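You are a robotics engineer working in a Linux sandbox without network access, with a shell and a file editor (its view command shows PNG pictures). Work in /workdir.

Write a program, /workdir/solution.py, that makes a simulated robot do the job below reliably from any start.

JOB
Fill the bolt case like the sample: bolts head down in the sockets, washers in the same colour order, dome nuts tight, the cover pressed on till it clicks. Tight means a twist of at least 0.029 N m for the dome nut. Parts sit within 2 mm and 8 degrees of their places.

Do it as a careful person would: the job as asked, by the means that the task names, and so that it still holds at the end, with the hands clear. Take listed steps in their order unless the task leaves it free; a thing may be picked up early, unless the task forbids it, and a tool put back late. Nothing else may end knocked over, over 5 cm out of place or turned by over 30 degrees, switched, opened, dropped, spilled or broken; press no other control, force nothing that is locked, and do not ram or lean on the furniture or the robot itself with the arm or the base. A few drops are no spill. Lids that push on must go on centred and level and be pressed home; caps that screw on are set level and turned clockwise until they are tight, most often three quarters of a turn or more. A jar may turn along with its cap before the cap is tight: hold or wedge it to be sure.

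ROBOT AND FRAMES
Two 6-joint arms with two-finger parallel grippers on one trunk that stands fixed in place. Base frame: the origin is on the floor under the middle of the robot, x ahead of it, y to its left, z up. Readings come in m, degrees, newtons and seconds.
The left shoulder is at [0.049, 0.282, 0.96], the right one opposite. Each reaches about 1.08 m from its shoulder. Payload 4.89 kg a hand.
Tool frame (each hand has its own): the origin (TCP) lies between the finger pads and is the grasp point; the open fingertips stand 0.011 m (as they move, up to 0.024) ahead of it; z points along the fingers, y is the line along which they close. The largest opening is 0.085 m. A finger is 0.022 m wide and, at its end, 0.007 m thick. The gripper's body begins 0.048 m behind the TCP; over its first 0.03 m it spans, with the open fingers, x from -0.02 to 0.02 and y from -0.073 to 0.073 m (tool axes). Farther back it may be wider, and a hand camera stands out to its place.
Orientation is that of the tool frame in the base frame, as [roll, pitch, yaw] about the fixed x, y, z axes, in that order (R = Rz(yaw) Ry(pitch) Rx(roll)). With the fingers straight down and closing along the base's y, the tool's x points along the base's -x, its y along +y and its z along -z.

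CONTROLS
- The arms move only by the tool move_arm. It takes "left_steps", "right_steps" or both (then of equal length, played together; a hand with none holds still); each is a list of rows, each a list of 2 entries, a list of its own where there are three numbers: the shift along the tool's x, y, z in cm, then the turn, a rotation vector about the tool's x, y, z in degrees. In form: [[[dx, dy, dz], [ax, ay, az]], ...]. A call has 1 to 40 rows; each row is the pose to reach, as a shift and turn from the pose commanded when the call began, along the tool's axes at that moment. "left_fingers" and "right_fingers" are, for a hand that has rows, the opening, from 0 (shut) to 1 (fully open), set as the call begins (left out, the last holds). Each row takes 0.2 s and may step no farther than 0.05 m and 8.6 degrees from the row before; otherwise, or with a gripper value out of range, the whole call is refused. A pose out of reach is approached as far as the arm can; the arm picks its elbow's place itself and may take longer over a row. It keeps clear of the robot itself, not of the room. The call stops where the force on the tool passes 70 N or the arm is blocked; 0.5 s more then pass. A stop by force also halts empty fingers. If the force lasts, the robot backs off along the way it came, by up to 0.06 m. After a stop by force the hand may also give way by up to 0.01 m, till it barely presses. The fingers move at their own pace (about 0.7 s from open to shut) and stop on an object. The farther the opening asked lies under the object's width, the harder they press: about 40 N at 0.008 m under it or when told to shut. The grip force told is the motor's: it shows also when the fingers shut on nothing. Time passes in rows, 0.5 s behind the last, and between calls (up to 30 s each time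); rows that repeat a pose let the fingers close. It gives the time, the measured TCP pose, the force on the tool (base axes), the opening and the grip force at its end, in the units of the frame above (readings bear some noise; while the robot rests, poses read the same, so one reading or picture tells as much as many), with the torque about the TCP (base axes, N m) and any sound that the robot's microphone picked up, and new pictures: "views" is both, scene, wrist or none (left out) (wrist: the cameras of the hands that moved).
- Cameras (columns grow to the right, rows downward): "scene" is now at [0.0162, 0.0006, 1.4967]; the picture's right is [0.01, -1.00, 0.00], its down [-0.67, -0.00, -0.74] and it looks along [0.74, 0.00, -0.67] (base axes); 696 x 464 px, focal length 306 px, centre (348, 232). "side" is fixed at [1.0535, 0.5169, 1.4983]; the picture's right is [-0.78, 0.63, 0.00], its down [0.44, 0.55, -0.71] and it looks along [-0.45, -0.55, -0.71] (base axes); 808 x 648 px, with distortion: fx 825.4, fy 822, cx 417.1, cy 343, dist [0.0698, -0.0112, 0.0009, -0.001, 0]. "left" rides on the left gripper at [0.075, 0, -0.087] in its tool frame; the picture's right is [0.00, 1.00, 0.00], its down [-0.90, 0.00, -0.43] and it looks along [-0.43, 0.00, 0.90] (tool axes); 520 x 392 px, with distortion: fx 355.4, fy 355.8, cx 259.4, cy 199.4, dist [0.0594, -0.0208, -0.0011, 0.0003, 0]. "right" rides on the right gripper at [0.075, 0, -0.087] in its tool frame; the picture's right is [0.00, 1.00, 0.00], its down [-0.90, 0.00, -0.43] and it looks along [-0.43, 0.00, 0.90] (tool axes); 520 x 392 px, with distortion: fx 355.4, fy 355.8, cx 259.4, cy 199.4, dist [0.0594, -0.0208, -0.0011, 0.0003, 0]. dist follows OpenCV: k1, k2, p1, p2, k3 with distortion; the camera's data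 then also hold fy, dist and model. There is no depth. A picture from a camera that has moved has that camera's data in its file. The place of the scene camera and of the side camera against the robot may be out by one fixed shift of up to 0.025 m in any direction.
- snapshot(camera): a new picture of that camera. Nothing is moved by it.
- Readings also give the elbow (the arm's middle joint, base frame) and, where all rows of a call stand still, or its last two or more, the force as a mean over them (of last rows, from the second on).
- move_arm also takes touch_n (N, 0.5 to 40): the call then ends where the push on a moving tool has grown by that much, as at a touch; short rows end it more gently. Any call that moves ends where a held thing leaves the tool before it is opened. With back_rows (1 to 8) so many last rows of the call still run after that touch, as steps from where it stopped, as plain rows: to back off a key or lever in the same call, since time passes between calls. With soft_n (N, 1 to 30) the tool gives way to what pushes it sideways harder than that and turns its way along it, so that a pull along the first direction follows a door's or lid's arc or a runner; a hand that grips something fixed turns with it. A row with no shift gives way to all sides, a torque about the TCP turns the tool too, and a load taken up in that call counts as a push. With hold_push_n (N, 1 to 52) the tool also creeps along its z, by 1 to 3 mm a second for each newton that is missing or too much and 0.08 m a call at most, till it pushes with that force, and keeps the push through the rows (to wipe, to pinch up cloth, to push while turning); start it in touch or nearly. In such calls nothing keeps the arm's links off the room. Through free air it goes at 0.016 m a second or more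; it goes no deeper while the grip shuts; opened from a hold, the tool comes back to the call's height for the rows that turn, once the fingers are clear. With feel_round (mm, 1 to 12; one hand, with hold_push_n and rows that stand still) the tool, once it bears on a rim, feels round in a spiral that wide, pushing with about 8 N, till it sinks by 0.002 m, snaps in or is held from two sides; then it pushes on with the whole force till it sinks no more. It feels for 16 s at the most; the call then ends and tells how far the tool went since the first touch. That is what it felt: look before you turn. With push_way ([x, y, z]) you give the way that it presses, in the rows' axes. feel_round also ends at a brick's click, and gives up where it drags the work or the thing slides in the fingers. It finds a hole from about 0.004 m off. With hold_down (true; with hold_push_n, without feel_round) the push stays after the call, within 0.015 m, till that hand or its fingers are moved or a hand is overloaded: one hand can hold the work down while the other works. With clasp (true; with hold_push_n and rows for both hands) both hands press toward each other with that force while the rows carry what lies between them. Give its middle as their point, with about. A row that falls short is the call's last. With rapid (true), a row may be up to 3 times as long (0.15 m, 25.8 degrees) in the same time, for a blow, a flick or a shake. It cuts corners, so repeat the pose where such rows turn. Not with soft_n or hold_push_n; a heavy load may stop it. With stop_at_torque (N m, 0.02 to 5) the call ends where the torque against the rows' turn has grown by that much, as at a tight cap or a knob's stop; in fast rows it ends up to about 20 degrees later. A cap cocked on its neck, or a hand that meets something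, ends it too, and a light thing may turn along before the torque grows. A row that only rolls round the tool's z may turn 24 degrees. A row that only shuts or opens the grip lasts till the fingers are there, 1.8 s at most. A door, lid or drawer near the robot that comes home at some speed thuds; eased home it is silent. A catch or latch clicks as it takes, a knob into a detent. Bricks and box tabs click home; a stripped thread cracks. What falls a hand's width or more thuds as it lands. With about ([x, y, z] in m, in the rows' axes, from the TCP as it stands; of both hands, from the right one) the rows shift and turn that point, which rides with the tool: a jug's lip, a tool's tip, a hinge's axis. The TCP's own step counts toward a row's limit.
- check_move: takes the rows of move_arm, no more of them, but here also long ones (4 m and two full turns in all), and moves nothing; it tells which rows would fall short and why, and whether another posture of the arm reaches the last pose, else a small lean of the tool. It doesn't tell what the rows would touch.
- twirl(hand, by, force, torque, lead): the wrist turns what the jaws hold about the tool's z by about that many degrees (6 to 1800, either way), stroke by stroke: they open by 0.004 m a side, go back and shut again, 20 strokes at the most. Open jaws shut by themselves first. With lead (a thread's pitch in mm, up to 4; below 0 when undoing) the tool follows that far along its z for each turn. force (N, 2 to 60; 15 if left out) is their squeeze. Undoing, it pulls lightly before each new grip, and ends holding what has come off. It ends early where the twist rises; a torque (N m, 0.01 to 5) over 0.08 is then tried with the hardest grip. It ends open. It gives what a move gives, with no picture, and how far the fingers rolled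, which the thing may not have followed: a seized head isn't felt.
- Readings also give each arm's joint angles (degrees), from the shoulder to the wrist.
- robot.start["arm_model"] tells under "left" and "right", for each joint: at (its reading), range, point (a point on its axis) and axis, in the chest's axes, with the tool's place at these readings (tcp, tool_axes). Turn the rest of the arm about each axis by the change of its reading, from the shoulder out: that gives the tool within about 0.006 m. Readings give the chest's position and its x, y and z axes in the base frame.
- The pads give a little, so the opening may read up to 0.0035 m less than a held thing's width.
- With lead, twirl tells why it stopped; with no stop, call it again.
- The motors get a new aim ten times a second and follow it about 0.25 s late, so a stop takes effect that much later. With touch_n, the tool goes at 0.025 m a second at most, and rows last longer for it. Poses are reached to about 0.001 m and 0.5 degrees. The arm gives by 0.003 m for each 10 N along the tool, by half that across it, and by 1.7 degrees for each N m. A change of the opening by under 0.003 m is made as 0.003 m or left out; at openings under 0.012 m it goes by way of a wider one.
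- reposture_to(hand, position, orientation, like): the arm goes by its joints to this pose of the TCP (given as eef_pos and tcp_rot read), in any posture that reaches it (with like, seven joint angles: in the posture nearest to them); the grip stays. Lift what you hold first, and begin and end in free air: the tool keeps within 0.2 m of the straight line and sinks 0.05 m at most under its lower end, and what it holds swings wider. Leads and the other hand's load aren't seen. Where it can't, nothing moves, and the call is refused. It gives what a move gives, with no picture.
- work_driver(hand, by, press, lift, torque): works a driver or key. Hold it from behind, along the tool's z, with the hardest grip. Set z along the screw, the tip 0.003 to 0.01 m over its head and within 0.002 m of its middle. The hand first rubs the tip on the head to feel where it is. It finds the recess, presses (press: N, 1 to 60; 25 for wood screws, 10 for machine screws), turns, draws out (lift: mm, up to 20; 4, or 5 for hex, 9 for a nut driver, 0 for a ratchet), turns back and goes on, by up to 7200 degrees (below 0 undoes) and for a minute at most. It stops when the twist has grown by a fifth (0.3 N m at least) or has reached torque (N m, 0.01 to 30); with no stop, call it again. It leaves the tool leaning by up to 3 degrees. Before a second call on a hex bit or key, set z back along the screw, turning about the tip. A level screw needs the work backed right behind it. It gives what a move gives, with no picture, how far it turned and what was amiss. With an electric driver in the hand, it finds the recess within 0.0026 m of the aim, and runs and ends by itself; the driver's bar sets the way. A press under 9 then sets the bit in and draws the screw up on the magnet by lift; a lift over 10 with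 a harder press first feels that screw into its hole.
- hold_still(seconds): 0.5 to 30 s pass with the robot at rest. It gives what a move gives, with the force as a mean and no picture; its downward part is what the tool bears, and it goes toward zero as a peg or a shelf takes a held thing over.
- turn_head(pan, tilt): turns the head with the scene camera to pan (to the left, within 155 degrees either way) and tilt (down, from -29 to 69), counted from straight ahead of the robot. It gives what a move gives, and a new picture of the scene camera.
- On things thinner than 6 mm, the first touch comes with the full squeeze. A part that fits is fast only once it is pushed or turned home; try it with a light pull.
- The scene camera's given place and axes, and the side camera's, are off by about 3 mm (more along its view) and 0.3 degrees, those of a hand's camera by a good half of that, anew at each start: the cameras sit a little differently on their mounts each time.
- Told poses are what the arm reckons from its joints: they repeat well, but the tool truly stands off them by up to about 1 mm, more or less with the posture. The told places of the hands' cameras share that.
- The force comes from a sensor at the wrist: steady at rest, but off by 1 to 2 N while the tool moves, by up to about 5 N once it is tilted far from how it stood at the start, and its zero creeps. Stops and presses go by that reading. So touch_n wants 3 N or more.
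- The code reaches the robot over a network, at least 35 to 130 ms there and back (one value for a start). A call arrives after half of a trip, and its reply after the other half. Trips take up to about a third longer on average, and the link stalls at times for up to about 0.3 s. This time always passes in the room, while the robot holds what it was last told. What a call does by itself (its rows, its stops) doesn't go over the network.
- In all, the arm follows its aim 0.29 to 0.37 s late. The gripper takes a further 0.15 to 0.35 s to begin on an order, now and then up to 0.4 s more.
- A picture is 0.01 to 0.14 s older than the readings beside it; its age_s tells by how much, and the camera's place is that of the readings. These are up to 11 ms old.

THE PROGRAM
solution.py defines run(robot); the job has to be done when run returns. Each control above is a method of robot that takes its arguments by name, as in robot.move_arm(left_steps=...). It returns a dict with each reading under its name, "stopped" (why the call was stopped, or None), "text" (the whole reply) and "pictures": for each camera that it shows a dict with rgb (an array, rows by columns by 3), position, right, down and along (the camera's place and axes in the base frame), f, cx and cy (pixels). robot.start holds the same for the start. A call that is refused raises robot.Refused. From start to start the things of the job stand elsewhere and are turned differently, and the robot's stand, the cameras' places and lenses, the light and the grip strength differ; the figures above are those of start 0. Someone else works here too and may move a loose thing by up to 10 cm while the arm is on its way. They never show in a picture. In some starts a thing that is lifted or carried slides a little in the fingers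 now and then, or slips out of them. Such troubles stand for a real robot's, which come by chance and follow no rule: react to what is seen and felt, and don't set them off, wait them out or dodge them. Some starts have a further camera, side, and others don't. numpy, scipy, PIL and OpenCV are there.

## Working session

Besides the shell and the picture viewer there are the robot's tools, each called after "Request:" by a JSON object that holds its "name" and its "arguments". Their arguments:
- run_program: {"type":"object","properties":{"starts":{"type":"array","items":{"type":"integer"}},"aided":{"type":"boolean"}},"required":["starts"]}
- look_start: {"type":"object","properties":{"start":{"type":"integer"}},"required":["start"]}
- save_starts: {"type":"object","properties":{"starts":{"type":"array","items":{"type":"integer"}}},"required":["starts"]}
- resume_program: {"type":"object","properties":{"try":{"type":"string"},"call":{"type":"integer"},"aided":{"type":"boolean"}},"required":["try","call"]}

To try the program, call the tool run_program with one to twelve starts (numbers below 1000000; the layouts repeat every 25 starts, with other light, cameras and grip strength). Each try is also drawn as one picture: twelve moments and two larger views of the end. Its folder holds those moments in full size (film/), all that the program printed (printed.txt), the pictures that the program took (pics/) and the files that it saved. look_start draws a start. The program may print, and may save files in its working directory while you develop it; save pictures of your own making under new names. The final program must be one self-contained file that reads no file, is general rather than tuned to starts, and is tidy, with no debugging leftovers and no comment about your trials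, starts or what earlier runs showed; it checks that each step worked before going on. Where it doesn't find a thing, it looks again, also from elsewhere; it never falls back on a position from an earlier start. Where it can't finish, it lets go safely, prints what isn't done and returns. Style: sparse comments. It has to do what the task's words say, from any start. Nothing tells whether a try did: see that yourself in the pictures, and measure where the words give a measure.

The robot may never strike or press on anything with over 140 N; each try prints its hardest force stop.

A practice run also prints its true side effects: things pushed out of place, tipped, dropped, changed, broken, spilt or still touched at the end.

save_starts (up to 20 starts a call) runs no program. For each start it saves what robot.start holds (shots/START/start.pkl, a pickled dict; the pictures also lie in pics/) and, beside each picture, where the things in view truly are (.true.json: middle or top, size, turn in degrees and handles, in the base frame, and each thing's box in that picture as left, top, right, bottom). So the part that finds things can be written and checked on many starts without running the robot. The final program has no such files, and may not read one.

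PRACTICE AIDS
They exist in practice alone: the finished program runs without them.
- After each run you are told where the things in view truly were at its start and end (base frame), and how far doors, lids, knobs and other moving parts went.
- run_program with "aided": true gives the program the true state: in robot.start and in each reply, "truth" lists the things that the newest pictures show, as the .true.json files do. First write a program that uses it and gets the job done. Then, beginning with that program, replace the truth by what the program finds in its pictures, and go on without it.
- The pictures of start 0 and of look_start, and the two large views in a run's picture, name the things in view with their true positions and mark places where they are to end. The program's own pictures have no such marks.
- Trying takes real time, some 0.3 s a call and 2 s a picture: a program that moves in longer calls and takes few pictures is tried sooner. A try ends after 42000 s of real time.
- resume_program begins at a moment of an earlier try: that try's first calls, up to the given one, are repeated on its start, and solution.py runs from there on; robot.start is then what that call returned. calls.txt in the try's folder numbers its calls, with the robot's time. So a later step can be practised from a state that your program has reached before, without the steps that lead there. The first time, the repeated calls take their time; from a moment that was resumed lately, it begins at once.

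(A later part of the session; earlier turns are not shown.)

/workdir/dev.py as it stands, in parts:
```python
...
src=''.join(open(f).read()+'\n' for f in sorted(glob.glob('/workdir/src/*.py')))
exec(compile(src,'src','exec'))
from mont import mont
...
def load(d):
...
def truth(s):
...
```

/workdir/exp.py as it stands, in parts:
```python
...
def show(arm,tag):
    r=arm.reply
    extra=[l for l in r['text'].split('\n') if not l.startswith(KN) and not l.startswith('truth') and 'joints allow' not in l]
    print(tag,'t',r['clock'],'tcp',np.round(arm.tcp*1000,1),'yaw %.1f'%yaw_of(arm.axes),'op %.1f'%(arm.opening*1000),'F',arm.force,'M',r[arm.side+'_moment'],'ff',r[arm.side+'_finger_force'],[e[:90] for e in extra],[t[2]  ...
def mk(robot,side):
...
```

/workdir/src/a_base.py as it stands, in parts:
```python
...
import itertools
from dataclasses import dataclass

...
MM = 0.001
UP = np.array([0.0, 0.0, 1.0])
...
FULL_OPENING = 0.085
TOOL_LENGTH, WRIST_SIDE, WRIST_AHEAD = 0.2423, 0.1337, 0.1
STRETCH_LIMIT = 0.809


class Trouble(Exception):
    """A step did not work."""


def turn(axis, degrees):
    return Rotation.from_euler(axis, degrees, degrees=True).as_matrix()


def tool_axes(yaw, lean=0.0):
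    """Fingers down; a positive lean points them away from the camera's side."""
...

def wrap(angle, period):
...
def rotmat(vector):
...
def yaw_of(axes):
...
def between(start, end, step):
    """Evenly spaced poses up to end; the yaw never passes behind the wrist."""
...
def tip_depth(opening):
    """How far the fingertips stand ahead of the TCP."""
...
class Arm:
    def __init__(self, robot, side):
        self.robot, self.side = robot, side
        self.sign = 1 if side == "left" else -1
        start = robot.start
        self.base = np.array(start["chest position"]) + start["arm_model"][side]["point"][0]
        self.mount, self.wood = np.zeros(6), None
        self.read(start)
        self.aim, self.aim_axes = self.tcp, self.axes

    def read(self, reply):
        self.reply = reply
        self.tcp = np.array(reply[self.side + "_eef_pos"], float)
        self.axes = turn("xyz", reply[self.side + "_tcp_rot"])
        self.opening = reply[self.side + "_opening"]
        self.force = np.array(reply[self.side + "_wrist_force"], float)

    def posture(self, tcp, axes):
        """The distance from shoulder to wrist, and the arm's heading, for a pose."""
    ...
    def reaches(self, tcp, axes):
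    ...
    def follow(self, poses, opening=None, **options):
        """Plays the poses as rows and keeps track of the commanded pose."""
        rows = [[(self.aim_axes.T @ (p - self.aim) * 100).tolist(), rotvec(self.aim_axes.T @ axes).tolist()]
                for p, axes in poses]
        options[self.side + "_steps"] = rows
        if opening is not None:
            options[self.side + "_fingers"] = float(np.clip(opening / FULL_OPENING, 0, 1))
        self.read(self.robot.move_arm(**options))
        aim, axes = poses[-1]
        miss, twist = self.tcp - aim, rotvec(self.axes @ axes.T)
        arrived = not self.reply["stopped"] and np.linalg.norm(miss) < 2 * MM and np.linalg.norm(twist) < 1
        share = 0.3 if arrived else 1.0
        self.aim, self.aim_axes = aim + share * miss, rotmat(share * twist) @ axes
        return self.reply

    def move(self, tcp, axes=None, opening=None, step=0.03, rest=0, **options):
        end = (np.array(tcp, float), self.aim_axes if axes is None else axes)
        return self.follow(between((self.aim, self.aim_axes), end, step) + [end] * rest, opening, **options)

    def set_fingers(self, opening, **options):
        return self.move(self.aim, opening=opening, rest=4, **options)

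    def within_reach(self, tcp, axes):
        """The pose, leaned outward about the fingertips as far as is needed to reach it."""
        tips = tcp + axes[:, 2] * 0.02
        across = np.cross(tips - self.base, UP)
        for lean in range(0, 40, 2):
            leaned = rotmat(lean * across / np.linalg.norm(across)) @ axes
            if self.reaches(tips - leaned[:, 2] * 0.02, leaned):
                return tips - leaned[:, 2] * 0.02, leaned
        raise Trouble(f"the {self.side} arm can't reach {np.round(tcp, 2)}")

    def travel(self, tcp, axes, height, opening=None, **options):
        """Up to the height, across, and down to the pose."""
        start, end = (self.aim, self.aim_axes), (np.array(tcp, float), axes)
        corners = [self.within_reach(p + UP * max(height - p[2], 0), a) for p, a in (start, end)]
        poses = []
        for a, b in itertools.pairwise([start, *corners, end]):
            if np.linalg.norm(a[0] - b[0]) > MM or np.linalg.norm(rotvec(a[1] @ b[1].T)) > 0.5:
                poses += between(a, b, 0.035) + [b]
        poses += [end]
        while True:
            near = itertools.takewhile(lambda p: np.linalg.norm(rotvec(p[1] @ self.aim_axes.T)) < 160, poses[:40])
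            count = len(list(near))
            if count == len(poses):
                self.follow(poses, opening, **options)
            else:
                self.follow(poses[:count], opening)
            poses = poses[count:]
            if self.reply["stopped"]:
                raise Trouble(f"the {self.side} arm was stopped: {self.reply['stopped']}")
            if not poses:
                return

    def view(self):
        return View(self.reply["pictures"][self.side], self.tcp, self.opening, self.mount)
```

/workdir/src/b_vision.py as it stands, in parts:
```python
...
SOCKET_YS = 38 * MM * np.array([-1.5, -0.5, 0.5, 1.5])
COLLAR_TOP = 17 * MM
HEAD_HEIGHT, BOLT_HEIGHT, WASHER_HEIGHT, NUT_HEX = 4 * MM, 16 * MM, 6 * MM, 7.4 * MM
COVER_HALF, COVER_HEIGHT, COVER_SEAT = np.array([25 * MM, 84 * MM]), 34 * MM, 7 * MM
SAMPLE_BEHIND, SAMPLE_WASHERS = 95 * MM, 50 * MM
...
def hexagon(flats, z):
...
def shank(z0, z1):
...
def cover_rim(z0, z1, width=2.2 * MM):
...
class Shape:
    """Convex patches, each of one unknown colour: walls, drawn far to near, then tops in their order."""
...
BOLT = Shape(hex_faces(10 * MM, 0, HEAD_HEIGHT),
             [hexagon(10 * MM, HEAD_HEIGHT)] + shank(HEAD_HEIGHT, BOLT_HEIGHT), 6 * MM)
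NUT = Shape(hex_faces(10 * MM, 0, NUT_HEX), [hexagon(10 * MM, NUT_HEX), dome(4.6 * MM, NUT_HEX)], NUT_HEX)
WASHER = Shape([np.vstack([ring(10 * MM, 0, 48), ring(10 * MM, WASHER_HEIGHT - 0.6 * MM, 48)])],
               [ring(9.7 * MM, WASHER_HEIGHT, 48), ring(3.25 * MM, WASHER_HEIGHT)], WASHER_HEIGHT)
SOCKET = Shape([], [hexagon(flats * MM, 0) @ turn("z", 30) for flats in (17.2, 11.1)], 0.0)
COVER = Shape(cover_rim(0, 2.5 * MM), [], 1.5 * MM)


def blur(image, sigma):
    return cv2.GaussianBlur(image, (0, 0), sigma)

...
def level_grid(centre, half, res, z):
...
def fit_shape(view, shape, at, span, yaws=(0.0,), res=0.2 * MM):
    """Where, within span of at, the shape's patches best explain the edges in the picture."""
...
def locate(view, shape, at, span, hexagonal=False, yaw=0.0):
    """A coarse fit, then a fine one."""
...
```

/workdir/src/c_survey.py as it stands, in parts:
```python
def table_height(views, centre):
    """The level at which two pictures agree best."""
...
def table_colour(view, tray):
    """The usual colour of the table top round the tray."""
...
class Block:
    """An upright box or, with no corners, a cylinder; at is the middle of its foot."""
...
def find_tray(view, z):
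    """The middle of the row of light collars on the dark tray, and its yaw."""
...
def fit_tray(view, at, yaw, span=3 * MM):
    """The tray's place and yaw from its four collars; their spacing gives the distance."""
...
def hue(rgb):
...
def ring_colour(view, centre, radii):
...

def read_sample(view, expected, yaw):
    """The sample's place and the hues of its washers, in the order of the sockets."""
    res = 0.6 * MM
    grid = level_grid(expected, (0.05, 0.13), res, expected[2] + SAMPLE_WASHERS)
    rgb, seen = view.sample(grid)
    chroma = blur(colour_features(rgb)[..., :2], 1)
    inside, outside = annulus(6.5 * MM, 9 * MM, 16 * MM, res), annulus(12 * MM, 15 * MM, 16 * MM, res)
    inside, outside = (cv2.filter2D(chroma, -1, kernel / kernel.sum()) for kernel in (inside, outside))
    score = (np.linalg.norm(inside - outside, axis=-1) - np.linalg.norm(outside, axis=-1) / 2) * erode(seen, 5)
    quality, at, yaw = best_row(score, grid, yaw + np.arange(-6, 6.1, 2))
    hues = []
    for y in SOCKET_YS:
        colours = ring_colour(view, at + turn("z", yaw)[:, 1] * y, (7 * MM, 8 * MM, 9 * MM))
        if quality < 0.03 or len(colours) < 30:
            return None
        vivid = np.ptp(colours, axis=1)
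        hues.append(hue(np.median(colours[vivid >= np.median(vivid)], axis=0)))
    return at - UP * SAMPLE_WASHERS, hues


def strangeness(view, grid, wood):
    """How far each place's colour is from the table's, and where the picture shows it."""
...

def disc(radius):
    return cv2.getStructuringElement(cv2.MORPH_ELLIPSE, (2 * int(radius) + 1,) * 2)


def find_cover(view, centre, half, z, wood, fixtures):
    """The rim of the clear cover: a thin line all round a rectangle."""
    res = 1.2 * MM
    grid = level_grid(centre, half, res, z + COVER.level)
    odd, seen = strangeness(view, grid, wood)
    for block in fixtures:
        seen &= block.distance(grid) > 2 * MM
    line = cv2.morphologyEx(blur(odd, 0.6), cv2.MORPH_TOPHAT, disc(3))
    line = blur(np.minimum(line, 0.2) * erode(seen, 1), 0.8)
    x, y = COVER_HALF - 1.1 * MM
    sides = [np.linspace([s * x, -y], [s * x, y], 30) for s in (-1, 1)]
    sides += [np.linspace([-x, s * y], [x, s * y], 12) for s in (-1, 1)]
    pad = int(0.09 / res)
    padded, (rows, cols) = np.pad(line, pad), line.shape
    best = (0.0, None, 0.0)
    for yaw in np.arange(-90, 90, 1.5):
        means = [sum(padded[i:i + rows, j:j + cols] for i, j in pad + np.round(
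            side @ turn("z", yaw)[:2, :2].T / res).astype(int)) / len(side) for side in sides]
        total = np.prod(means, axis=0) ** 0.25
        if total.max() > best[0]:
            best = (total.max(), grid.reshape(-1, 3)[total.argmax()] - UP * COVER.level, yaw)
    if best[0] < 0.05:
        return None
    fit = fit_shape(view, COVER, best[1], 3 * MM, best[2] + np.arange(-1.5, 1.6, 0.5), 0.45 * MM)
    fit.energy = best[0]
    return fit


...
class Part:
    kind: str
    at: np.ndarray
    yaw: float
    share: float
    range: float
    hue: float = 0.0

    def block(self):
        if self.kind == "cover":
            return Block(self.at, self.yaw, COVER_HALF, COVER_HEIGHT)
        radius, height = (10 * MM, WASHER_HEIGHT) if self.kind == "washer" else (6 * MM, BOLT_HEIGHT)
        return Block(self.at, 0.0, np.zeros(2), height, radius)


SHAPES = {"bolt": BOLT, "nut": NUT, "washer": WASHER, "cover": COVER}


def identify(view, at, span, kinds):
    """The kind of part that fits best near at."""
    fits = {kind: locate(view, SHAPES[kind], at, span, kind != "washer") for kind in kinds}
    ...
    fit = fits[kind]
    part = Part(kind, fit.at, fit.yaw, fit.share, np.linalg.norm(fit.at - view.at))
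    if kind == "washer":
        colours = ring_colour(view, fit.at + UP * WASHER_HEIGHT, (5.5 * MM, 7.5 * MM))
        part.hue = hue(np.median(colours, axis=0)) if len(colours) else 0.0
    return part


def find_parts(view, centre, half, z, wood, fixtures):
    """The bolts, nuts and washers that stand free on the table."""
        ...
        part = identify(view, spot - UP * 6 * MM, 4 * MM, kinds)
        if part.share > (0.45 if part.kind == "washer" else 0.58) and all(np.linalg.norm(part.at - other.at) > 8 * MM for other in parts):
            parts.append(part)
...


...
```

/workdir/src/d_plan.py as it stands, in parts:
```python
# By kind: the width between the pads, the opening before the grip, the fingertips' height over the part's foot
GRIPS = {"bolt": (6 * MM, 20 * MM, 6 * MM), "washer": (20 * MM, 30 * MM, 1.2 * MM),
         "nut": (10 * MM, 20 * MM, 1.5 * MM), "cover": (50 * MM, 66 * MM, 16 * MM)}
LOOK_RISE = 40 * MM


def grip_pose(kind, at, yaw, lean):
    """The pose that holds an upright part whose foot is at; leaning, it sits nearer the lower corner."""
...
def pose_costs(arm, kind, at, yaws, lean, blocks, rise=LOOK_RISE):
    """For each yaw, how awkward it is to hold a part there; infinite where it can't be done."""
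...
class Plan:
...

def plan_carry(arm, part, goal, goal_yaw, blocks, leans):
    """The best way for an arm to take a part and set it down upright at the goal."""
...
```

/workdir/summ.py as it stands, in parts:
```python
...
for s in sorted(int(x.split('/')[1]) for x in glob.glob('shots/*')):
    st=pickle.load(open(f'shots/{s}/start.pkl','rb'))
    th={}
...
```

```bash
cd /workdir && python - <<'E'
p='src/a_base.py'; s=open(p).read()
s=s.replace('''class Trouble(Exception):
    """A step did not work."""
''','''class Trouble(Exception):
    """The job can't go on."""


class Mishap(Trouble):
    """A step went wrong, but may be tried again."""
''')
s=s.replace("STRETCH_LIMIT = 0.809\n","STRETCH_LIMIT = 0.809\nGIVE_PER_NEWTON = 0.3 * MM\n")
s=s.replace("        self.mount, self.wood = np.zeros(6), None\n","        self.mount, self.wood, self.table, self.sounds = np.zeros(6), None, None, []\n")
s=s.replace('''        self.force = np.array(reply[self.side + "_wrist_force"], float)
''','''        self.stopped = reply.get("stopped")
        self.sounds += [str(reply["heard"])] if reply.get("heard") else []
        self.force = np.array(reply[self.side + "_wrist_force"], float)  # DEV
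''')
s=s.replace('not self.reply["stopped"] and','not self.stopped and')
s=s.replace('''        self.aim, self.aim_axes = aim + share * miss, rotmat(share * twist) @ axes
        return self.reply
''','''        self.aim, self.aim_axes = aim + share * miss, rotmat(share * twist) @ axes
''')
s=s.replace("        return self.follow(between((self.aim","        self.follow(between((self.aim")
s=s.replace('''        return self.move(self.aim, opening=opening, rest=4, **options)
''','''        self.move(self.aim, opening=opening, rest=4, **options)

    def settle(self, tcp, axes):
        """The joints stick a little: comes down to the pose anew till the fingertips are truly there."""
        for _ in range(4):
            self.move(tcp, axes, step=0.012, rest=1)
            if np.linalg.norm((self.tcp - tcp + 0.02 * (self.axes - axes)[:, 2])[:2]) < 0.35 * MM:
                return
            self.move(tcp + UP * 6 * MM, axes)
        self.move(tcp, axes, rest=1)

    def touch_down(self, depth):
        """Sinks slowly; tells whether something was met."""
        self.move(self.aim - UP * depth, step=max(1 * MM, depth / 38), touch_n=3.5)
        return bool(self.stopped)

    def press(self, poses, force):
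        """Bears straight down through the poses, then eases off."""
        for rows, newtons in ((poses, force), (None, 3)):
            down = (self.aim_axes.T @ -UP).tolist()
            self.follow(rows or [(self.aim, self.aim_axes)] * 3, hold_push_n=newtons, push_way=down)
            dbg("   press", newtons, self.tcp * 1000, self.force, self.reply[self.side + "_moment"], self.stopped)  # DEV
            self.aim = self.tcp - UP * newtons * GIVE_PER_NEWTON
''')
s=s.replace('''            if self.reply["stopped"]:
                raise Trouble(f"the {self.side} arm was stopped: {self.reply['stopped']}")''','''            if self.stopped:
                raise Mishap(f"the {self.side} arm {self.stopped}")''')
s=s.replace('''    def view(self):
''','''    def on_table(self, at):
        return np.array([at[0], at[1], self.table])

    def view(self):
''')
open(p,'w').write(s)

p='src/b_vision.py'; s=open(p).read()
s=s.replace('''COVER = Shape(cover_rim(0, 2.5 * MM), [], 1.5 * MM)
''','''COVER = Shape(cover_rim(0, 2.5 * MM), [], 1.5 * MM)
SHANK = Shape([], shank(HEAD_HEIGHT, BOLT_HEIGHT), 14 * MM)
BOLT_IN_SOCKET = Shape([], SOCKET.tops + [hexagon(10 * MM, 0) @ turn("z", 30)] + shank(0, BOLT_TIP), 4 * MM)
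WASHER_ON_BOLT = Shape(WASHER.walls, WASHER.tops[:1] + shank(WASHER_HEIGHT, BOLT_TIP), WASHER_HEIGHT)
''')
s=s.replace('''COVER_HALF, COVER_HEIGHT,''','''BOLT_TIP, NUT_HEIGHT, NUT_CORNERS, THREAD_PITCH = BOLT_HEIGHT - HEAD_HEIGHT, 12 * MM, 11.55 * MM, 1 * MM
COVER_HALF, COVER_HEIGHT,''',1)
open(p,'w').write(s)

p='src/c_survey.py'; s=open(p).read()
s=s.replace("    range: float\n    hue: float = 0.0\n","    hue: float = 0.0\n    boltness: float = 0.0\n")
s=s.replace('''    part = Part(kind, fit.at, fit.yaw, fit.share, np.linalg.norm(fit.at - view.at))
    if kind == "washer":
        colours = ring_colour(view, fit.at + UP * WASHER_HEIGHT, (5.5 * MM, 7.5 * MM))
        part.hue = hue(np.median(colours, axis=0)) if len(colours) else 0.0
    return part
''','''    if kind == "washer":
        return Part(kind, fit.at, fit.yaw, fit.share, hue=washer_hue(view, fit.at))
    return Part(kind, fit.at, fit.yaw, fit.share, boltness=fits["bolt"].share - fits["nut"].share)
''')
s=s.replace('''def read_sample(''','''def washer_hue(view, at):
    colours = ring_colour(view, at + UP * WASHER_HEIGHT, (6.5 * MM, 8 * MM))
    return hue(np.median(colours, axis=0)) if len(colours) else np.nan


def read_sample(''')
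s=s.replace("    fit = fit_shape(view, COVER, best[1], 3 * MM, best[2] + np.arange(-1.5, 1.6, 0.5), 0.45 * MM)\n    fit.energy = best[0]\n    return fit\n",
"    return fit_cover(view, best[1], best[2])\n\n\ndef fit_cover(view, at, yaw):\n    fit = fit_shape(view, COVER, at, 4 * MM, yaw + np.arange(-2, 2.1, 0.5), 0.45 * MM)\n    return Part(\"cover\", fit.at, fit.yaw, fit.share)\n")
s=s.replace("if part.share > (0.45 if part.kind == \"washer\" else 0.58) and all(","dbg(\"      blob\", part)  # DEV\n        if part.share > LEAST_SHARE[part.kind] and all(")
s=s.replace('''SHAPES = {"bolt": BOLT, "nut": NUT, "washer": WASHER, "cover": COVER}
''','''SHAPES = {"bolt": BOLT, "nut": NUT, "washer": WASHER, "cover": COVER}
LEAST_SHARE = {"bolt": 0.48, "nut": 0.48, "washer": 0.4, "cover": 0.45}
''')
s=s.replace('''def disc(radius):''','''def bare_share(view, at, radius, wood):
    """How much of a square on the table is seen to be bare."""
    odd, seen = strangeness(view, level_grid(at, radius, 1 * MM, at[2]), wood)
    return np.mean(seen & (odd < 0.2))


def disc(radius):''')
open(p,'w').write(s)

p='src/d_plan.py'; s=open(p).read()
s=s.replace('"bolt": (6 * MM, 20 * MM, 6 * MM)','"bolt": (6 * MM, 20 * MM, 5.5 * MM)')
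s=s.replace("LOOK_RISE = 40 * MM\n","LOOK_RISE = 40 * MM\nLEANS = (0, 5, 10, 15, 20)\nSTROKE = 120\n")
s=s[:s.index("def plan_carry")]+'''def plan_carry(arm, part, goal, goal_yaw, blocks, screw=False):
    """The best way for an arm to take a part and set it down upright at the goal, turned to goal_yaw if given."""
    period = {"cover": 180, "nut": 60}.get(part.kind, 15)
    picks = wrap(part.yaw + 90, period) + np.arange(-180, 181, period)
    places = np.arange(-180.0, 181, 15) + (0 if goal_yaw is None else wrap(goal_yaw, 15))
    apart = places[None, :] - picks[:, None]
    pairing = np.abs(apart) / 60
    if goal_yaw is not None:
        pairing[np.abs(wrap(part.yaw + apart - goal_yaw, 180 if part.kind == "cover" else 60)) > 1] = np.inf
    best = Plan(np.inf, arm, 0, 0, 0)
    for lean in LEANS:
        costs = pose_costs(arm, part.kind, part.at, picks, lean, blocks)[:, None] + pairing + lean
        if costs.min() >= best.cost:
            continue
        costs = costs + pose_costs(arm, part.kind, goal, places, lean, blocks)
        if screw:
            strokes, span = pose_costs(arm, part.kind, goal, places, lean, blocks, 4 * MM), STROKE // 15
            costs = costs + [strokes[j - span:j + 1].max() if j >= span else np.inf for j in range(len(places))]
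        i, j = np.unravel_index(costs.argmin(), costs.shape)
        if costs[i, j] < best.cost:
            best = Plan(costs[i, j], arm, lean, picks[i], places[j])
    return best
'''
open(p,'w').write(s)
E
cat > src/e_job.py <<'E'


TRAVEL_HEIGHT = 0.118
# Places to look at, from the tray; all but the first two of an arm are used only while something is missing
SURVEY = {"right": [(-0.12, -0.12), (-0.01, -0.17), (-0.12, 0.0), (0.07, -0.19), (-0.06, -0.26), (-0.17, -0.1)],
          "left": [(-0.12, 0.19), (-0.01, 0.22), (-0.12, 0.36), (-0.01, 0.38), (0.07, 0.22), (-0.17, 0.1)]}


class Bench:
    """Knows where things are, and moves the arms about to see them."""

    def __init__(self, robot):
        self.arms = [Arm(robot, "right"), Arm(robot, "left")]
        self.out = set(self.arms)
        self.parts = []

    def park(self, arm):
        if arm in self.out:
            home = arm.base + [0.48, 0, 0.1]
            arm.travel(home, tool_axes(0), min(home[2], arm.aim[2] + 0.12))
            self.out.discard(arm)

    def call(self, arm):
        for other in self.arms:
            if other is not arm:
                self.park(other)
        self.out.add(arm)

    def go(self, arm, tcp, axes, opening=None, look=False):
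        self.call(arm)
        arm.travel(tcp, axes, self.tray[2] + TRAVEL_HEIGHT, opening, views="wrist" if look else "none")
        return arm.view() if look else None

    def look_at(self, arm, target, distance, yaw=0.0, lean=0.0):
        """A picture with the open hand pointing at the target, leaned outward as far as its reach needs."""
        across = np.cross(target - arm.base, UP)
        for outward in range(0, 46, 3):
            axes = rotmat(outward * across / np.linalg.norm(across)) @ tool_axes(yaw, lean)
            tcp = target - axes[:, 2] * distance
            tcp[2] = max(tcp[2], self.tray[2] + 0.095)
            if arm.reaches(tcp, axes):
                return self.go(arm, tcp, axes, FULL_OPENING, look=True)
        raise Mishap(f"the {arm.side} arm can't get a view of {np.round(target, 2)}")

    def nearest_arm(self, at):
        return min(self.arms, key=lambda arm: np.linalg.norm(arm.base - at))

    def from_tray(self, x, y):
        return self.tray + turn("z", self.tray_yaw) @ [x, y, 0]

    def fixtures(self):
        return [Block(self.tray, self.tray_yaw, np.array([34, 110]) * MM, 8 * MM),
                Block(self.tray, self.tray_yaw, np.array([26, 85]) * MM, 13 * MM),
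                Block(self.sample, self.tray_yaw, np.array([28, 90]) * MM, 68 * MM)]

    def blocks(self, but=None):
        return self.fixtures() + [part.block() for part in self.parts if part is not but]

    def find_case(self):
        for arm, ys in zip(self.arms * 2, [(-0.07, 0.04), (0.2, 0.09), (-0.25, -0.16), (0.0, 0.1)]):
            self.call(arm)
            views = []
            for y in ys:
                arm.travel(arm.base * [0, 0, 1] + [0.68, y, 0.11], tool_axes(0, 10), 0.0, FULL_OPENING,
                           views="wrist")
                views.append(arm.view())
            z = table_height(views, (0.82, np.mean(ys)))
            for view in views:
                if found := find_tray(view, z):
                    self.tray, self.tray_yaw = found
                    self.sample = self.from_tray(SAMPLE_BEHIND, 0)
                    for each in self.arms:
                        each.table = self.tray[2]
                    return
        raise Trouble("the tray was not found")

    def read_colours(self):
        """The hues of the sample's washers, socket by socket."""
        arms = sorted(self.arms, key=lambda arm: np.linalg.norm(arm.base - self.tray))
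        for distance, arm in itertools.product((0.17, 0.13, 0.22), arms):
            view = self.look_at(arm, self.from_tray(0.04, 0), distance)
            if found := read_sample(view, self.sample, self.tray_yaw):
                gaps = [abs(wrap(a - b, 360)) for a, b in itertools.combinations(found[1], 2)]
                if min(gaps) > 15:
                    self.sample, self.hues = found
                    return
        raise Trouble("the sample's colours could not be read")

    def note(self, seen):
        """Takes a sighting into the list of loose parts; bolt or nut is told from all views together."""
        for part in self.parts:
            near = np.linalg.norm(part.at[:2] - seen.at[:2]) < 9 * MM
            if part.kind == seen.kind == "cover" or (near and "cover" not in (part.kind, seen.kind)):
                part.at, part.yaw, part.share, part.hue, part.kind = seen.at, seen.yaw, seen.share, seen.hue, seen.kind
                part.boltness += seen.boltness
                if part.kind in ("bolt", "nut"):
                    part.kind = "bolt" if part.boltness > 0 else "nut"
                return
        self.parts.append(seen)

    def observe(self, arm, view, centre, half, cover=True):
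        """Brings the list of loose parts up to date from a picture."""
        if cover and (seen := find_cover(view, centre, half, arm.table, arm.wood, self.fixtures())):
            dbg("      cover", seen)  # DEV
            if seen.share > LEAST_SHARE["cover"]:
                self.note(seen)
        for seen in find_parts(view, centre, half, arm.table, arm.wood, self.fixtures()):
            self.note(seen)
        covers = [part.block() for part in self.parts if part.kind == "cover"]
        self.parts = [part for part in self.parts if part.kind == "cover" or not (
            any(block.distance(part.at) < 3 * MM for block in covers)
            or bare_share(view, part.at + UP * 5 * MM, 7 * MM, arm.wood) > 0.97)]

    def scan(self, arm, target):
        view = self.look_at(arm, target, 0.2, lean=6)
        if arm.wood is None:
            arm.wood = table_colour(view, self.tray)
        self.observe(arm, view, np.array([self.tray[0], target[1]]), (0.22, 0.25))

    def search(self, enough):
        """Looks over the table from one place after another till enough is found."""
        for arm in self.arms:
            for x, y in SURVEY[arm.side]:
                if enough():
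                    return
                self.scan(arm, self.from_tray(x, y))

    def free_spots(self, near, room):
        """Places on the table with room round them, the nearest first."""
        spots = level_grid(self.from_tray(-0.02, 0.05), (0.11, 0.28), 10 * MM, self.tray[2]).reshape(-1, 3)
        gaps = np.min([block.distance(spots) for block in self.blocks()], axis=0)
        return spots[np.argsort(np.linalg.norm(spots - near, axis=1) + 50 * np.maximum(room - gaps, 0))]

    def feel_top(self, arm, top, half_width, above, below):
        """The height at which the shut fingers meet a top expected here, or None."""
        heading = arm.posture(top, tool_axes(0))[1]
        for lean in LEANS:
            axes = tool_axes(heading, lean)
            tip = np.array([0, 3.5 * MM, tip_depth(0)])
            rise = min(half_width, 11 * MM) * np.tan(np.radians(lean))
            tcp = top + UP * (rise + above) - axes @ tip
            if arm.reaches(tcp + UP * 0.02, axes):
                break
        if np.linalg.norm(arm.aim[:2] - tcp[:2]) > 0.03 or arm not in self.out:
            self.go(arm, tcp + UP * 0.01, axes, 0)
        else:
            arm.travel(tcp + UP * 0.01, axes, tcp[2] + 0.015, 0)
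        arm.move(tcp, rest=1)
        met = arm.touch_down(above + below)
        return (arm.tcp + arm.axes @ tip)[2] - rise if met else None

    def calibrate(self, arm):
        """Feels the table's height, and finds how the hand's camera sits from pictures all round."""
        for x, y in ((-0.08, 0.15), (-0.1, 0.22), (-0.03, 0.2)):
            near = self.from_tray(x, arm.sign * y)
            spot = self.free_spots(near, 0.035)[0]
            heading = arm.posture(spot, tool_axes(0))[1]
            views = [self.look_at(arm, spot, distance, heading + yaw, lean) for yaw, lean, distance in
                     [(-110, 0, 0.1), (-55, 0, 0.1), (0, 18, 0.11), (55, 0, 0.1), (110, 0, 0.1), (0, 0, 0.17),
                      (0, 0, 0.1)]]
            self.observe(arm, views[-1], spot, (0.09, 0.09), cover=False)
            spot = self.free_spots(spot, 0.03)[0]
            if bare_share(views[-1], spot, 16 * MM, arm.wood) < 0.95:
                continue
            height = self.feel_top(arm, spot, 1.0, 6 * MM, 8 * MM)
            if height is None:
                continue
            arm.table = height
            mount, mismatch = calibrate(views, spot, arm.table, arm.wood)
            dbg(arm.side, "table", arm.table, "mount", mount * 1000, mismatch)  # DEV
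            if mismatch < 0.25:
                arm.mount = mount
                return
        raise Trouble(f"the {arm.side} hand's camera could not be calibrated")

    def survey(self):
        self.find_case()
        self.read_colours()
        dbg("tray", self.tray, self.tray_yaw, self.sample, np.array(self.hues))  # DEV
        for arm in self.arms:
            for x, y in SURVEY[arm.side][:2]:
                self.scan(arm, self.from_tray(x, y))
            self.calibrate(arm)
        self.search(lambda: len(self.parts) >= 3 * len(SOCKET_YS) + 1)
        arm = self.nearest_arm(self.tray)
        if found := fit_tray(self.look_at(arm, self.tray, 0.1), self.tray, self.tray_yaw, 6 * MM):
            self.tray[:2], self.tray_yaw = found[0][:2], found[1]
        dbg("tray", self.tray, self.tray_yaw, *self.parts, sep="\n")  # DEV
E
cat > src/f_work.py <<'E'


# By kind: what is there before it, the height over the collar at which it meets that, and at which it ends
STACK = {"bolt": (SOCKET, 0.0, -HEAD_HEIGHT), "washer": (BOLT_IN_SOCKET, BOLT_TIP, 0.0),
         "nut": (WASHER_ON_BOLT, BOLT_TIP, WASHER_HEIGHT)}
IN_HAND = {"bolt": SHANK, "washer": WASHER, "nut": NUT}
FREE_RUN, LONGEST_RUN, SHORT_STROKE, BRAKE_PUSH = 1500, 2600, 20, 18
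TRIES = 8


@dataclass
class Hold:
    """A part in the hand: its foot in the tool frame, and its yaw less the tool's."""
    part: Part
    plan: Plan
    foot: np.ndarray
    twist: float
    width: float

    def pose(self, at, yaw):
        axes = tool_axes(yaw, self.plan.lean)
        return at - axes @ self.foot, axes

    def at(self):
        return self.plan.arm.tcp + self.plan.arm.axes @ self.foot

    def lost(self):
        return self.plan.arm.opening < self.width - 3 * MM


class Job(Bench):
    def __init__(self, robot):
        super().__init__(robot)
        self.hold = None

    def collar(self, arm, socket):
        return arm.on_table(self.from_tray(0, SOCKET_YS[socket])) + UP * COLLAR_TOP

    # Taking and putting down

    def fetch(self, wanted, goal, goal_yaw, screw=False):
        """Takes up one of the wanted parts so that it can be brought to the goal."""
        self.search(wanted)
        if not wanted():
            raise Mishap("the part was not found")
        options = [(plan_carry(arm, part, goal, goal_yaw, self.blocks(part), screw), part)
                   for part in wanted() for arm in self.arms]
        plan, part = min(options, key=lambda option: option[0].cost)
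        if np.isinf(plan.cost):
            self.relay(wanted(), goal, goal_yaw, screw)
            return self.fetch(wanted, goal, goal_yaw, screw)
        self.pick(part, plan)
        return self.hold

    def relay(self, parts, goal, goal_yaw, screw):
        """Moves a part to a place from which an arm can bring it to the goal."""
        for part in parts:
            blocks = self.blocks(part)
            for spot in self.free_spots(self.from_tray(-0.12, 0) * [1, 0, 1], 0.028)[:60:4]:
                moved = replace(part, at=spot)
                plan = min((plan_carry(arm, part, spot, None, blocks) for arm in self.arms), key=lambda p: p.cost)
                moved.yaw += plan.place_yaw - plan.pick_yaw
                if np.isfinite(plan.cost) and any(np.isfinite(
                        plan_carry(arm, moved, goal, goal_yaw, blocks, screw).cost) for arm in self.arms):
                    dbg("relay to", spot)  # DEV
                    self.pick(part, plan)
                    return self.set_down(spot, plan.place_yaw)
        raise Trouble(f"a {parts[0].kind} is out of reach")

    def look_closely(self, arm, view, part):
        """The part as the picture shows it, or None if it isn't there."""
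        at = arm.on_table(part.at)
        if part.kind == "cover":
            seen = fit_cover(view, at, part.yaw)
        else:
            seen = identify(view, at, 5 * MM, ["washer"] if part.kind == "washer" else ["bolt", "nut"])
        dbg("  look", seen)  # DEV
        same = part.kind != "washer" or abs(wrap(seen.hue - part.hue, 360)) < 20
        return seen if same and seen.share > 0.85 * LEAST_SHARE[seen.kind] else None

    def pick(self, part, plan):
        arm, kind = plan.arm, part.kind
        dbg("pick", part, arm.side, plan.cost, plan.lean, plan.pick_yaw, plan.place_yaw)  # DEV
        width, wide, _ = GRIPS[kind]
        tcp, axes = grip_pose(kind, arm.on_table(part.at), plan.pick_yaw, plan.lean)
        view = self.go(arm, *arm.within_reach(tcp + UP * (0.1 if kind == "cover" else LOOK_RISE), axes), wide, True)
        seen = self.look_closely(arm, view, part)
        self.parts.remove(part)
        if seen is None:
            self.scan(arm, part.at)
            raise Mishap(f"the {kind} was not where it had been")
        self.observe(arm, view, seen.at, (0.07, 0.1) if kind == "cover" else (0.05, 0.05), cover=False)
        self.parts = [other for other in self.parts if np.linalg.norm(other.at - seen.at) > 9 * MM] + [seen]
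        if seen.kind != kind:
            seen.boltness *= 10
            raise Mishap(f"the {kind} was a {seen.kind}")
        yaw = plan.pick_yaw + (wrap(seen.yaw - part.yaw, 60) if kind in ("nut", "cover") else 0)
        if np.isinf(pose_costs(arm, kind, seen.at, [yaw], plan.lean, self.blocks(seen), 0.02)[0]):
            raise Mishap(f"there is no room to grip the {kind}")
        tcp, axes = grip_pose(kind, seen.at, yaw, plan.lean)
        arm.move(tcp + UP * 25 * MM, axes)
        arm.move(tcp, step=4 * MM, rest=1, touch_n=6)
        if arm.stopped:
            raise Mishap(f"the fingers met something above the {kind}")
        arm.set_fingers(width - 5 * MM if kind == "cover" else 0, views="wrist")  # DEV
        arm.set_fingers(width - 5 * MM if kind == "cover" else 0)  # FINAL
        dbg("  grip", arm.opening * 1000, arm.reply[arm.side + "_finger_force"])  # DEV
        if not -3 * MM < arm.opening - width < 1.2 * MM:
            arm.set_fingers(wide)
            raise Mishap(f"the grip missed the {kind}")
        foot = arm.axes.T @ (seen.at - arm.tcp) * [1, 0, 1]
        self.parts.remove(seen)
        self.hold = Hold(seen, replace(plan, pick_yaw=yaw), foot, seen.yaw - yaw_of(arm.axes), arm.opening)

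    def bring(self, at, yaw):
        """Carries the held part over a place, checks that it still sits as it did, and gives the picture."""
        hold, arm = self.hold, self.hold.plan.arm
        view = self.go(arm, *hold.pose(at, yaw), look=True)
        if hold.lost():
            raise Mishap(f"the {hold.part.kind} slipped out of the fingers")
        if hold.part.kind in IN_HAND:
            fit = fit_shape(view, IN_HAND[hold.part.kind], hold.at(), 5 * MM, (yaw + hold.twist,))
            dbg("  in hand", (fit.at - hold.at()) @ turn("z", yaw) * 1000, fit.share, arm.opening * 1000)  # DEV
            if np.linalg.norm(fit.at - hold.at()) > 1.6 * MM:
                raise Mishap(f"the {hold.part.kind} slid in the fingers")
        return view

    def let_go(self, rise=30 * MM, **options):
        arm = self.hold.plan.arm
        arm.set_fingers(self.hold.width + 8 * MM)
        self.hold = None
        arm.move(arm.aim + UP * rise, step=0.012, **options)

    def set_down(self, spot, yaw):
        """Stands the held part on the table."""
        hold, arm = self.hold, self.hold.plan.arm
        spot = arm.on_table(spot)
        self.go(arm, *hold.pose(spot + UP * 20 * MM, yaw))
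        arm.move(arm.aim - UP * 10 * MM, step=4 * MM, touch_n=5)
        if not arm.stopped:
            arm.touch_down(20 * MM)
        self.parts.append(replace(hold.part, at=arm.on_table(hold.at()), yaw=yaw + hold.twist))
        self.let_go()

    def recover(self):
        """After a mishap: puts back what the hand holds, or looks for what it lost."""
        if self.hold and not self.hold.lost():
            self.set_down(self.hold.part.at, self.hold.plan.pick_yaw)
        elif self.hold:
            arm, at = self.hold.plan.arm, self.hold.at()
            self.hold = None
            self.scan(arm, arm.on_table(at))

    def attempt(self, step, *details):
        for tries_left in reversed(range(TRIES)):
            try:
                self.recover()
                return step(*details)
            except Mishap as mishap:
                dbg("MISHAP", mishap)  # DEV
                if not tries_left:
                    raise

    # Filling the sockets

    def lower_onto(self, socket, yaw):
        """Lowers the held part onto a socket till it touches; gives the collar's middle."""
        hold, arm = self.hold, self.hold.plan.arm
        shape, entry, end = STACK[hold.part.kind]
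        collar = self.collar(arm, socket)
        view = self.bring(collar + UP * LOOK_RISE, yaw)
        fit = locate(view, shape, collar, 4 * MM, yaw=self.tray_yaw)
        dbg("  target", (fit.at - collar) * 1000, fit.share)  # DEV
        if fit.share < 0.35:
            raise Mishap(f"socket {socket + 1} doesn't look ready for its {hold.part.kind}")
        arm.move(hold.pose(fit.at + UP * (entry + 10 * MM), yaw)[0], step=4 * MM, touch_n=6)
        if arm.stopped:
            raise Mishap(f"the {hold.part.kind} met something above its socket")
        arm.settle(*hold.pose(fit.at + UP * (entry + 4 * MM), yaw))
        met = arm.touch_down(entry - end + 12 * MM)
        dbg("  touch", met, (hold.at() - fit.at) * 1000, arm.force, near_truth(arm))  # DEV
        if hold.lost() or not met:
            raise Mishap(f"the {hold.part.kind} did not meet its socket")
        return fit.at

    def loose(self, kind):
        return [part for part in self.parts if part.kind == kind]

    def hex_parts(self, kind, needed):
        """The loose bolts or nuts; if too few are known, also those of the other kind that are in doubt."""
        if len(self.loose(kind)) < needed:
            for part in self.loose("nut" if kind == "bolt" else "bolt"):
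                if abs(part.boltness) < 0.15:
                    part.kind, part.boltness = kind, 0.0
        return self.loose(kind)

    def set_bolt(self, socket):
        flats = self.tray_yaw + 30
        hold = self.fetch(lambda: self.hex_parts("bolt", 1), self.collar(self.arms[0], socket), flats)
        arm, yaw = hold.plan.arm, hold.plan.place_yaw
        yaw += wrap(flats - hold.twist - yaw, 60)
        for _ in range(3):
            collar = self.lower_onto(socket, yaw)
            if hold.at()[2] < collar[2] - 0.8 * MM:
                break
        else:
            arm.move(arm.aim, rest=1, hold_push_n=8, feel_round=2, push_way=(arm.aim_axes.T @ -UP).tolist())
            arm.press([(arm.aim, arm.aim_axes)], 3)
            dbg("  felt", (hold.at() - collar) * 1000, arm.force, near_truth(arm))  # DEV
        self.let_go(15 * MM)
        height = self.feel_top(arm, collar + UP * BOLT_TIP, 2.2 * MM, 7 * MM, 6 * MM)
        dbg("  bolt tip", height and (height - collar[2]) * 1000, near_truth(arm))  # DEV
        if height is None or abs(height - collar[2] - BOLT_TIP) > 1.2 * MM:
            raise Trouble(f"the bolt did not go down into socket {socket + 1}")

    def washers_for(self, socket):
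        """The loose washers whose colour is nearer to this socket's in the sample than to any other's."""
        return [part for part in self.loose("washer")
                if np.argmin(np.abs(wrap(np.array(self.hues) - part.hue, 360))) == socket]

    def set_washer(self, socket):
        hold = self.fetch(lambda: self.washers_for(socket), self.collar(self.arms[0], socket), None)
        arm = hold.plan.arm
        for _ in range(3):
            collar = self.lower_onto(socket, hold.plan.place_yaw)
            if hold.at()[2] < collar[2] + 6 * MM:
                break
        else:
            raise Mishap("the washer did not go over its bolt")
        self.let_go(collar[2] + LOOK_RISE - hold.at()[2], rest=1, views="wrist")
        view = arm.view()
        fit = locate(view, WASHER_ON_BOLT, collar, 4 * MM)
        dbg("  washer", (fit.at - collar) * 1000, fit.share, washer_hue(view, fit.at), near_truth(arm))  # DEV
        if np.linalg.norm(fit.at - collar) > 1.5 * MM or not abs(wrap(washer_hue(view, fit.at) - hold.part.hue, 360)) < 20:
            raise Trouble(f"the washer doesn't lie flat in socket {socket + 1}")

    def set_nut(self, socket):
        hold = self.fetch(lambda: self.hex_parts("nut", 1), self.collar(self.arms[0], socket), None, screw=True)
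        arm = hold.plan.arm
        collar = self.lower_onto(socket, hold.plan.place_yaw)
        if hold.at()[2] > collar[2] + BOLT_TIP + 2 * MM:
            raise Mishap("the nut did not go onto its bolt")
        self.screw_down(collar)
        self.let_go(12 * MM)
        top = collar + UP * (WASHER_HEIGHT + NUT_HEIGHT)
        height = self.feel_top(arm, top, 0, 7 * MM, 5 * MM)
        dbg("  nut top", height and (height - collar[2]) * 1000, near_truth(arm))  # DEV
        if height is None or abs(height - top[2]) > 1.2 * MM:
            raise Trouble(f"the nut in socket {socket + 1} is not down on its washer")

    def screw_down(self, collar):
        """Turns the held nut clockwise, stroke by stroke, till it is tight.

        The twist is too small for the wrist to feel. But a nut that is down takes its bolt along against the
        socket's walls, and springs back when let go: the next grip then finds its corners, not its flats.
        The last strokes bear down on it, so that the head's friction holds the bolt against more than the
        twist asked for.
        """
        hold, arm = self.hold, self.hold.plan.arm
        first_yaw = yaw = hold.plan.place_yaw
        tcp, axes = grip_pose("nut", np.zeros(3), 0, hold.plan.lean)
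        usual_foot, flats = -axes.T @ tcp, hold.width
        turned, lag, springs, pressing = 0, 0, 0, False
        height = max(hold.at()[2] - collar[2] - 0.3 * MM, WASHER_HEIGHT)

        def arc(start, end):
            count = int(abs(end - start) // 8) + 1
            return [hold.pose(collar + UP * height, y) for y in np.linspace(start, end, count + 1)[1:]]

        while springs < 3:
            if turned > LONGEST_RUN:
                raise Trouble("a nut does not get tight")
            by = min(STROKE, yaw - first_yaw + STROKE) if turned < FREE_RUN else SHORT_STROKE
            turned += by
            height = max(min(height, BOLT_TIP - MM) - by / 360 * THREAD_PITCH, WASHER_HEIGHT)
            if pressing:
                arm.press([(arm.aim, arm.aim_axes)] * 2 + arc(yaw, yaw - by), BRAKE_PUSH)
            else:
                arm.follow(arc(yaw, yaw - by))
            held = near_truth(arm)  # DEV
            arm.set_fingers(flats + 6 * MM)
            hold.foot, yaw = usual_foot, yaw - by
            back = yaw + lag + 60 * ((first_yaw + 1 - yaw - lag) // 60)
            if turned >= FREE_RUN:
                back = yaw + lag if yaw + lag > first_yaw - 90 else yaw + lag + 60
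            arm.follow(arc(yaw, back))
            yaw = back
            arm.set_fingers(0)
            if hold.lost():
                raise Mishap("the nut came off its bolt")
            flats = min(flats, arm.opening)
            across = min((arm.opening - flats + 10 * MM) / NUT_CORNERS, 1)
            lag = min(30 - np.degrees(np.arccos(across)), 20)
            sprang = lag > 7 and turned > FREE_RUN
            springs = springs + 1 if sprang and pressing else 0
            pressing = pressing or sprang
            dbg("   stroke", turned, "op %.1f lag %.0f" % (arm.opening * 1000, lag), arm.force, springs, held, "->", near_truth(arm))  # DEV

    # The cover

    def set_cover(self):
        seat = self.tray + UP * COVER_SEAT
        hold = self.fetch(lambda: self.loose("cover"), seat, self.tray_yaw)
        arm = hold.plan.arm
        seat, yaw = self.seat_of_cover(arm), hold.plan.place_yaw
        self.bring(seat + UP * LOOK_RISE, yaw)
        arm.move(hold.pose(seat + UP * 14 * MM, yaw)[0], step=4 * MM, touch_n=6)
        if not arm.stopped:
            arm.settle(*hold.pose(seat + UP * 10 * MM, yaw))
            arm.touch_down(18 * MM)
        dbg("  cover", (hold.at() - seat) * 1000, arm.force, near_truth(arm))  # DEV
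        if hold.lost() or hold.at()[2] > seat[2] + 2.5 * MM:
            raise Mishap("the cover did not go over the tray")
        self.let_go()

    def seat_of_cover(self, arm):
        return arm.on_table(self.tray) + UP * COVER_SEAT

    def press_cover(self):
        arm = self.nearest_arm(self.tray)
        top = self.seat_of_cover(arm) + UP * COVER_HEIGHT
        height = self.feel_top(arm, top, 1.0, 10 * MM, 5 * MM)
        dbg("  cover top", height and (height - top[2]) * 1000, near_truth(arm))  # DEV
        if height is None:
            raise Trouble("the cover is not on the tray")
        for force in (25, 38, 50):
            arm.press([(arm.aim, arm.aim_axes)] * 8, force)
            dbg("  sounds", arm.sounds, near_truth(arm))  # DEV
            if any("snap" in sound or "click" in sound for each in self.arms for sound in each.sounds):
                return
        raise Trouble("the cover did not click")

    def clear_hands(self):
        """Stands down whatever is held, and takes both arms away."""
        try:
            self.recover()
        except Trouble:
            if self.hold:
                self.let_go()
        for arm in self.arms:
            self.park(arm)


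def run(robot):
    job = Job(robot)
    steps = [("look over the table", job.survey)]
    for name, step in (("bolt", job.set_bolt), ("washer", job.set_washer), ("nut", job.set_nut)):
        steps += [(f"{name} {socket + 1}", partial(step, socket)) for socket in range(len(SOCKET_YS))]
    steps += [("set the cover on", job.set_cover), ("press the cover home", job.press_cover)]
    try:
        while steps:
            dbg("==", steps[0][0], job.arms[0].reply["clock"], job.arms[1].reply["clock"])  # DEV
            job.attempt(steps[0][1])
            steps.pop(0)
        print("The case is filled and closed.")
    except (Trouble, robot.Refused) as trouble:
        print(f"Stopped: {trouble}. Not done: {', '.join(name for name, _ in steps)}.")
    job.clear_hands()
E
sed -i 's/^from dataclasses import dataclass/from dataclasses import dataclass, replace\nfrom functools import partial/' src/a_base.py
cat > harness.py <<'E'


# ---- dev harness
import pickle as _pk, time as _tm, traceback as _tb
np.set_printoptions(suppress=True,precision=4,linewidth=200,legacy='1.25')
_dbg=[]
def dbg(*a,sep=' '):
    def f(x):
        if isinstance(x,Part): return '%s %s yaw %.0f sh %.2f hue %.0f b %.2f'%(x.kind,np.round(x.at*1000,1),x.yaw,x.share,x.hue,x.boltness)
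        if isinstance(x,(float,np.floating)): return '%.4g'%x
        if isinstance(x,np.ndarray) and np.abs(x).max()>2: return str(np.round(x,1))
        return str(x)
    _dbg.append(('[%d] '%REC.n if REC else '')+sep.join(map(f,a)))
REC=None
def near_truth(arm):
    out=[]
    for t in (arm.reply.get("truth") or []):
        if np.linalg.norm(np.array(t['centre'])[:2]-arm.tcp[:2])<0.02 and 'tray' not in t['name']: out.append('%s(%d,%d,%d y%d t%d)'%(t['name'].split()[-1],*np.round(np.array(t['centre'])*1000),t['yaw'],t['tilt']))
    return ' '.join(out)
class _Rec:
    def __init__(s,r): s._r=r; s.log=[]; s.start=r.start; s.Refused=r.Refused; s.n=0
    def __getattr__(s,k):
        f=getattr(s._r,k)
        def g(**a):
            o=f(**a); s.n+=1
            s.log.append((k,a,{x:y for x,y in o.items()}))
            if o.get('heard'): dbg('HEARD',o['heard'])
            if o.get('stopped') and 'changed by as much' not in o['stopped']: dbg('STOPPED',o['stopped'])
            return o
        return g
_run=run
def run(robot):
    global REC
    REC=r=_Rec(robot); t0=_tm.time()
    try: _run(r)
    except BaseException:
        dbg(_tb.format_exc()); raise
    finally:
        dbg('real time',_tm.time()-t0)
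        st={k:v for k,v in robot.start.items() if k!='pictures'}
        _pk.dump((st,r.log),open('log.pkl','wb'))
        open('debug.txt','w').write('\n'.join(_dbg)+'\n')
E
cat > mk.sh <<'E'
# dev build; "mk.sh final" builds the tidy file
if [ "$1" = final ]; then cat src/*.py | grep -v '# DEV$' | sed 's/  # FINAL$//' > solution.py
else (cat src/*.py | grep -v '# FINAL$'; cat exp.py harness.py) > solution.py; fi
python -m pyflakes solution.py 2>/dev/null; python -m py_compile solution.py
E
cp exp.py exp_old.py; : > exp.py
sed -i "s/^exec(compile(src,'src','exec'))/exec(compile(src+open('\/workdir\/harness.py').read(),'src','exec'))/" dev.py
cat > t4.py <<'E'
from dev import *
class R: 
    def __init__(s,st): s.start=st
for s in range(25):
    st=pickle.load(open(f'shots/{s}/start.pkl','rb'))
    job=Job(R(st)); T=truth(s)
    tray=[t for t in T if 'tray' in t['name']][0]
    job.tray=np.array([*tray['centre'][:2],.8]); job.tray_yaw=0; job.sample=job.from_tray(.095,0)
    for a in job.arms: a.table=.8
    for t in T:
        k=t['name'].split()[-1]
        if k in GRIPS: job.parts.append(Part(k,np.array([*t['centre'][:2],.8]),t['yaw']+(90 if k=='cover' else 0),1,hue=['gre','pur','red','blu'].index(t['name'][:3]) if k=='washer' else 0))
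    out=[]; t0=time.time()
    for kind in ('bolt','washer','nut','cover'):
        for k in range(4 if kind!='cover' else 1):
            c=[p for p in job.parts if p.kind==kind and (kind!='washer' or p.hue==k)]
            if not c: out.append('?'); continue
            goal=job.collar(job.arms[0],k) if kind!='cover' else job.tray+UP*COVER_SEAT
            gy={'bolt':30,'cover':0}.get(kind)
            plan,part=min([(plan_carry(a,p,goal,gy,job.blocks(p),kind=='nut'),p) for p in c for a in job.arms],key=lambda o:o[0].cost)
            out.append('%s%d'%(plan.arm.side[0],plan.lean) if np.isfinite(plan.cost) else 'RELAY'); job.parts.remove(part)
        out.append('|')
    print(s,job.tray[:2],' '.join(out),'%.1fs'%(time.time()-t0))
E
sh mk.sh; python t4.py
```

```text
0 [ 0.8   -0.005] l0 r0 l0 l0 | l0 l0 l0 r0 | r0 r0 r0 r0 | l0 | 3.2s
1 [ 0.8   -0.105] r0 r0 l0 l0 | r0 l5 r0 l5 | r0 r0 r0 r0 | r0 | 3.1s
2 [ 0.8   -0.005] r0 r0 l0 l0 | l0 l0 r0 l0 | r0 l0 r0 r0 | r0 | 2.8sTraceback (most recent call last):
  File "/workdir/t4.py", line 7, in <module>
    tray=[t for t in T if 'tray' in t['name']][0]
         ~~~~~~~~~~~~~~~~~~~~~~~~~~~~~~~~~~~~~^^^
IndexError: list index out of range
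```

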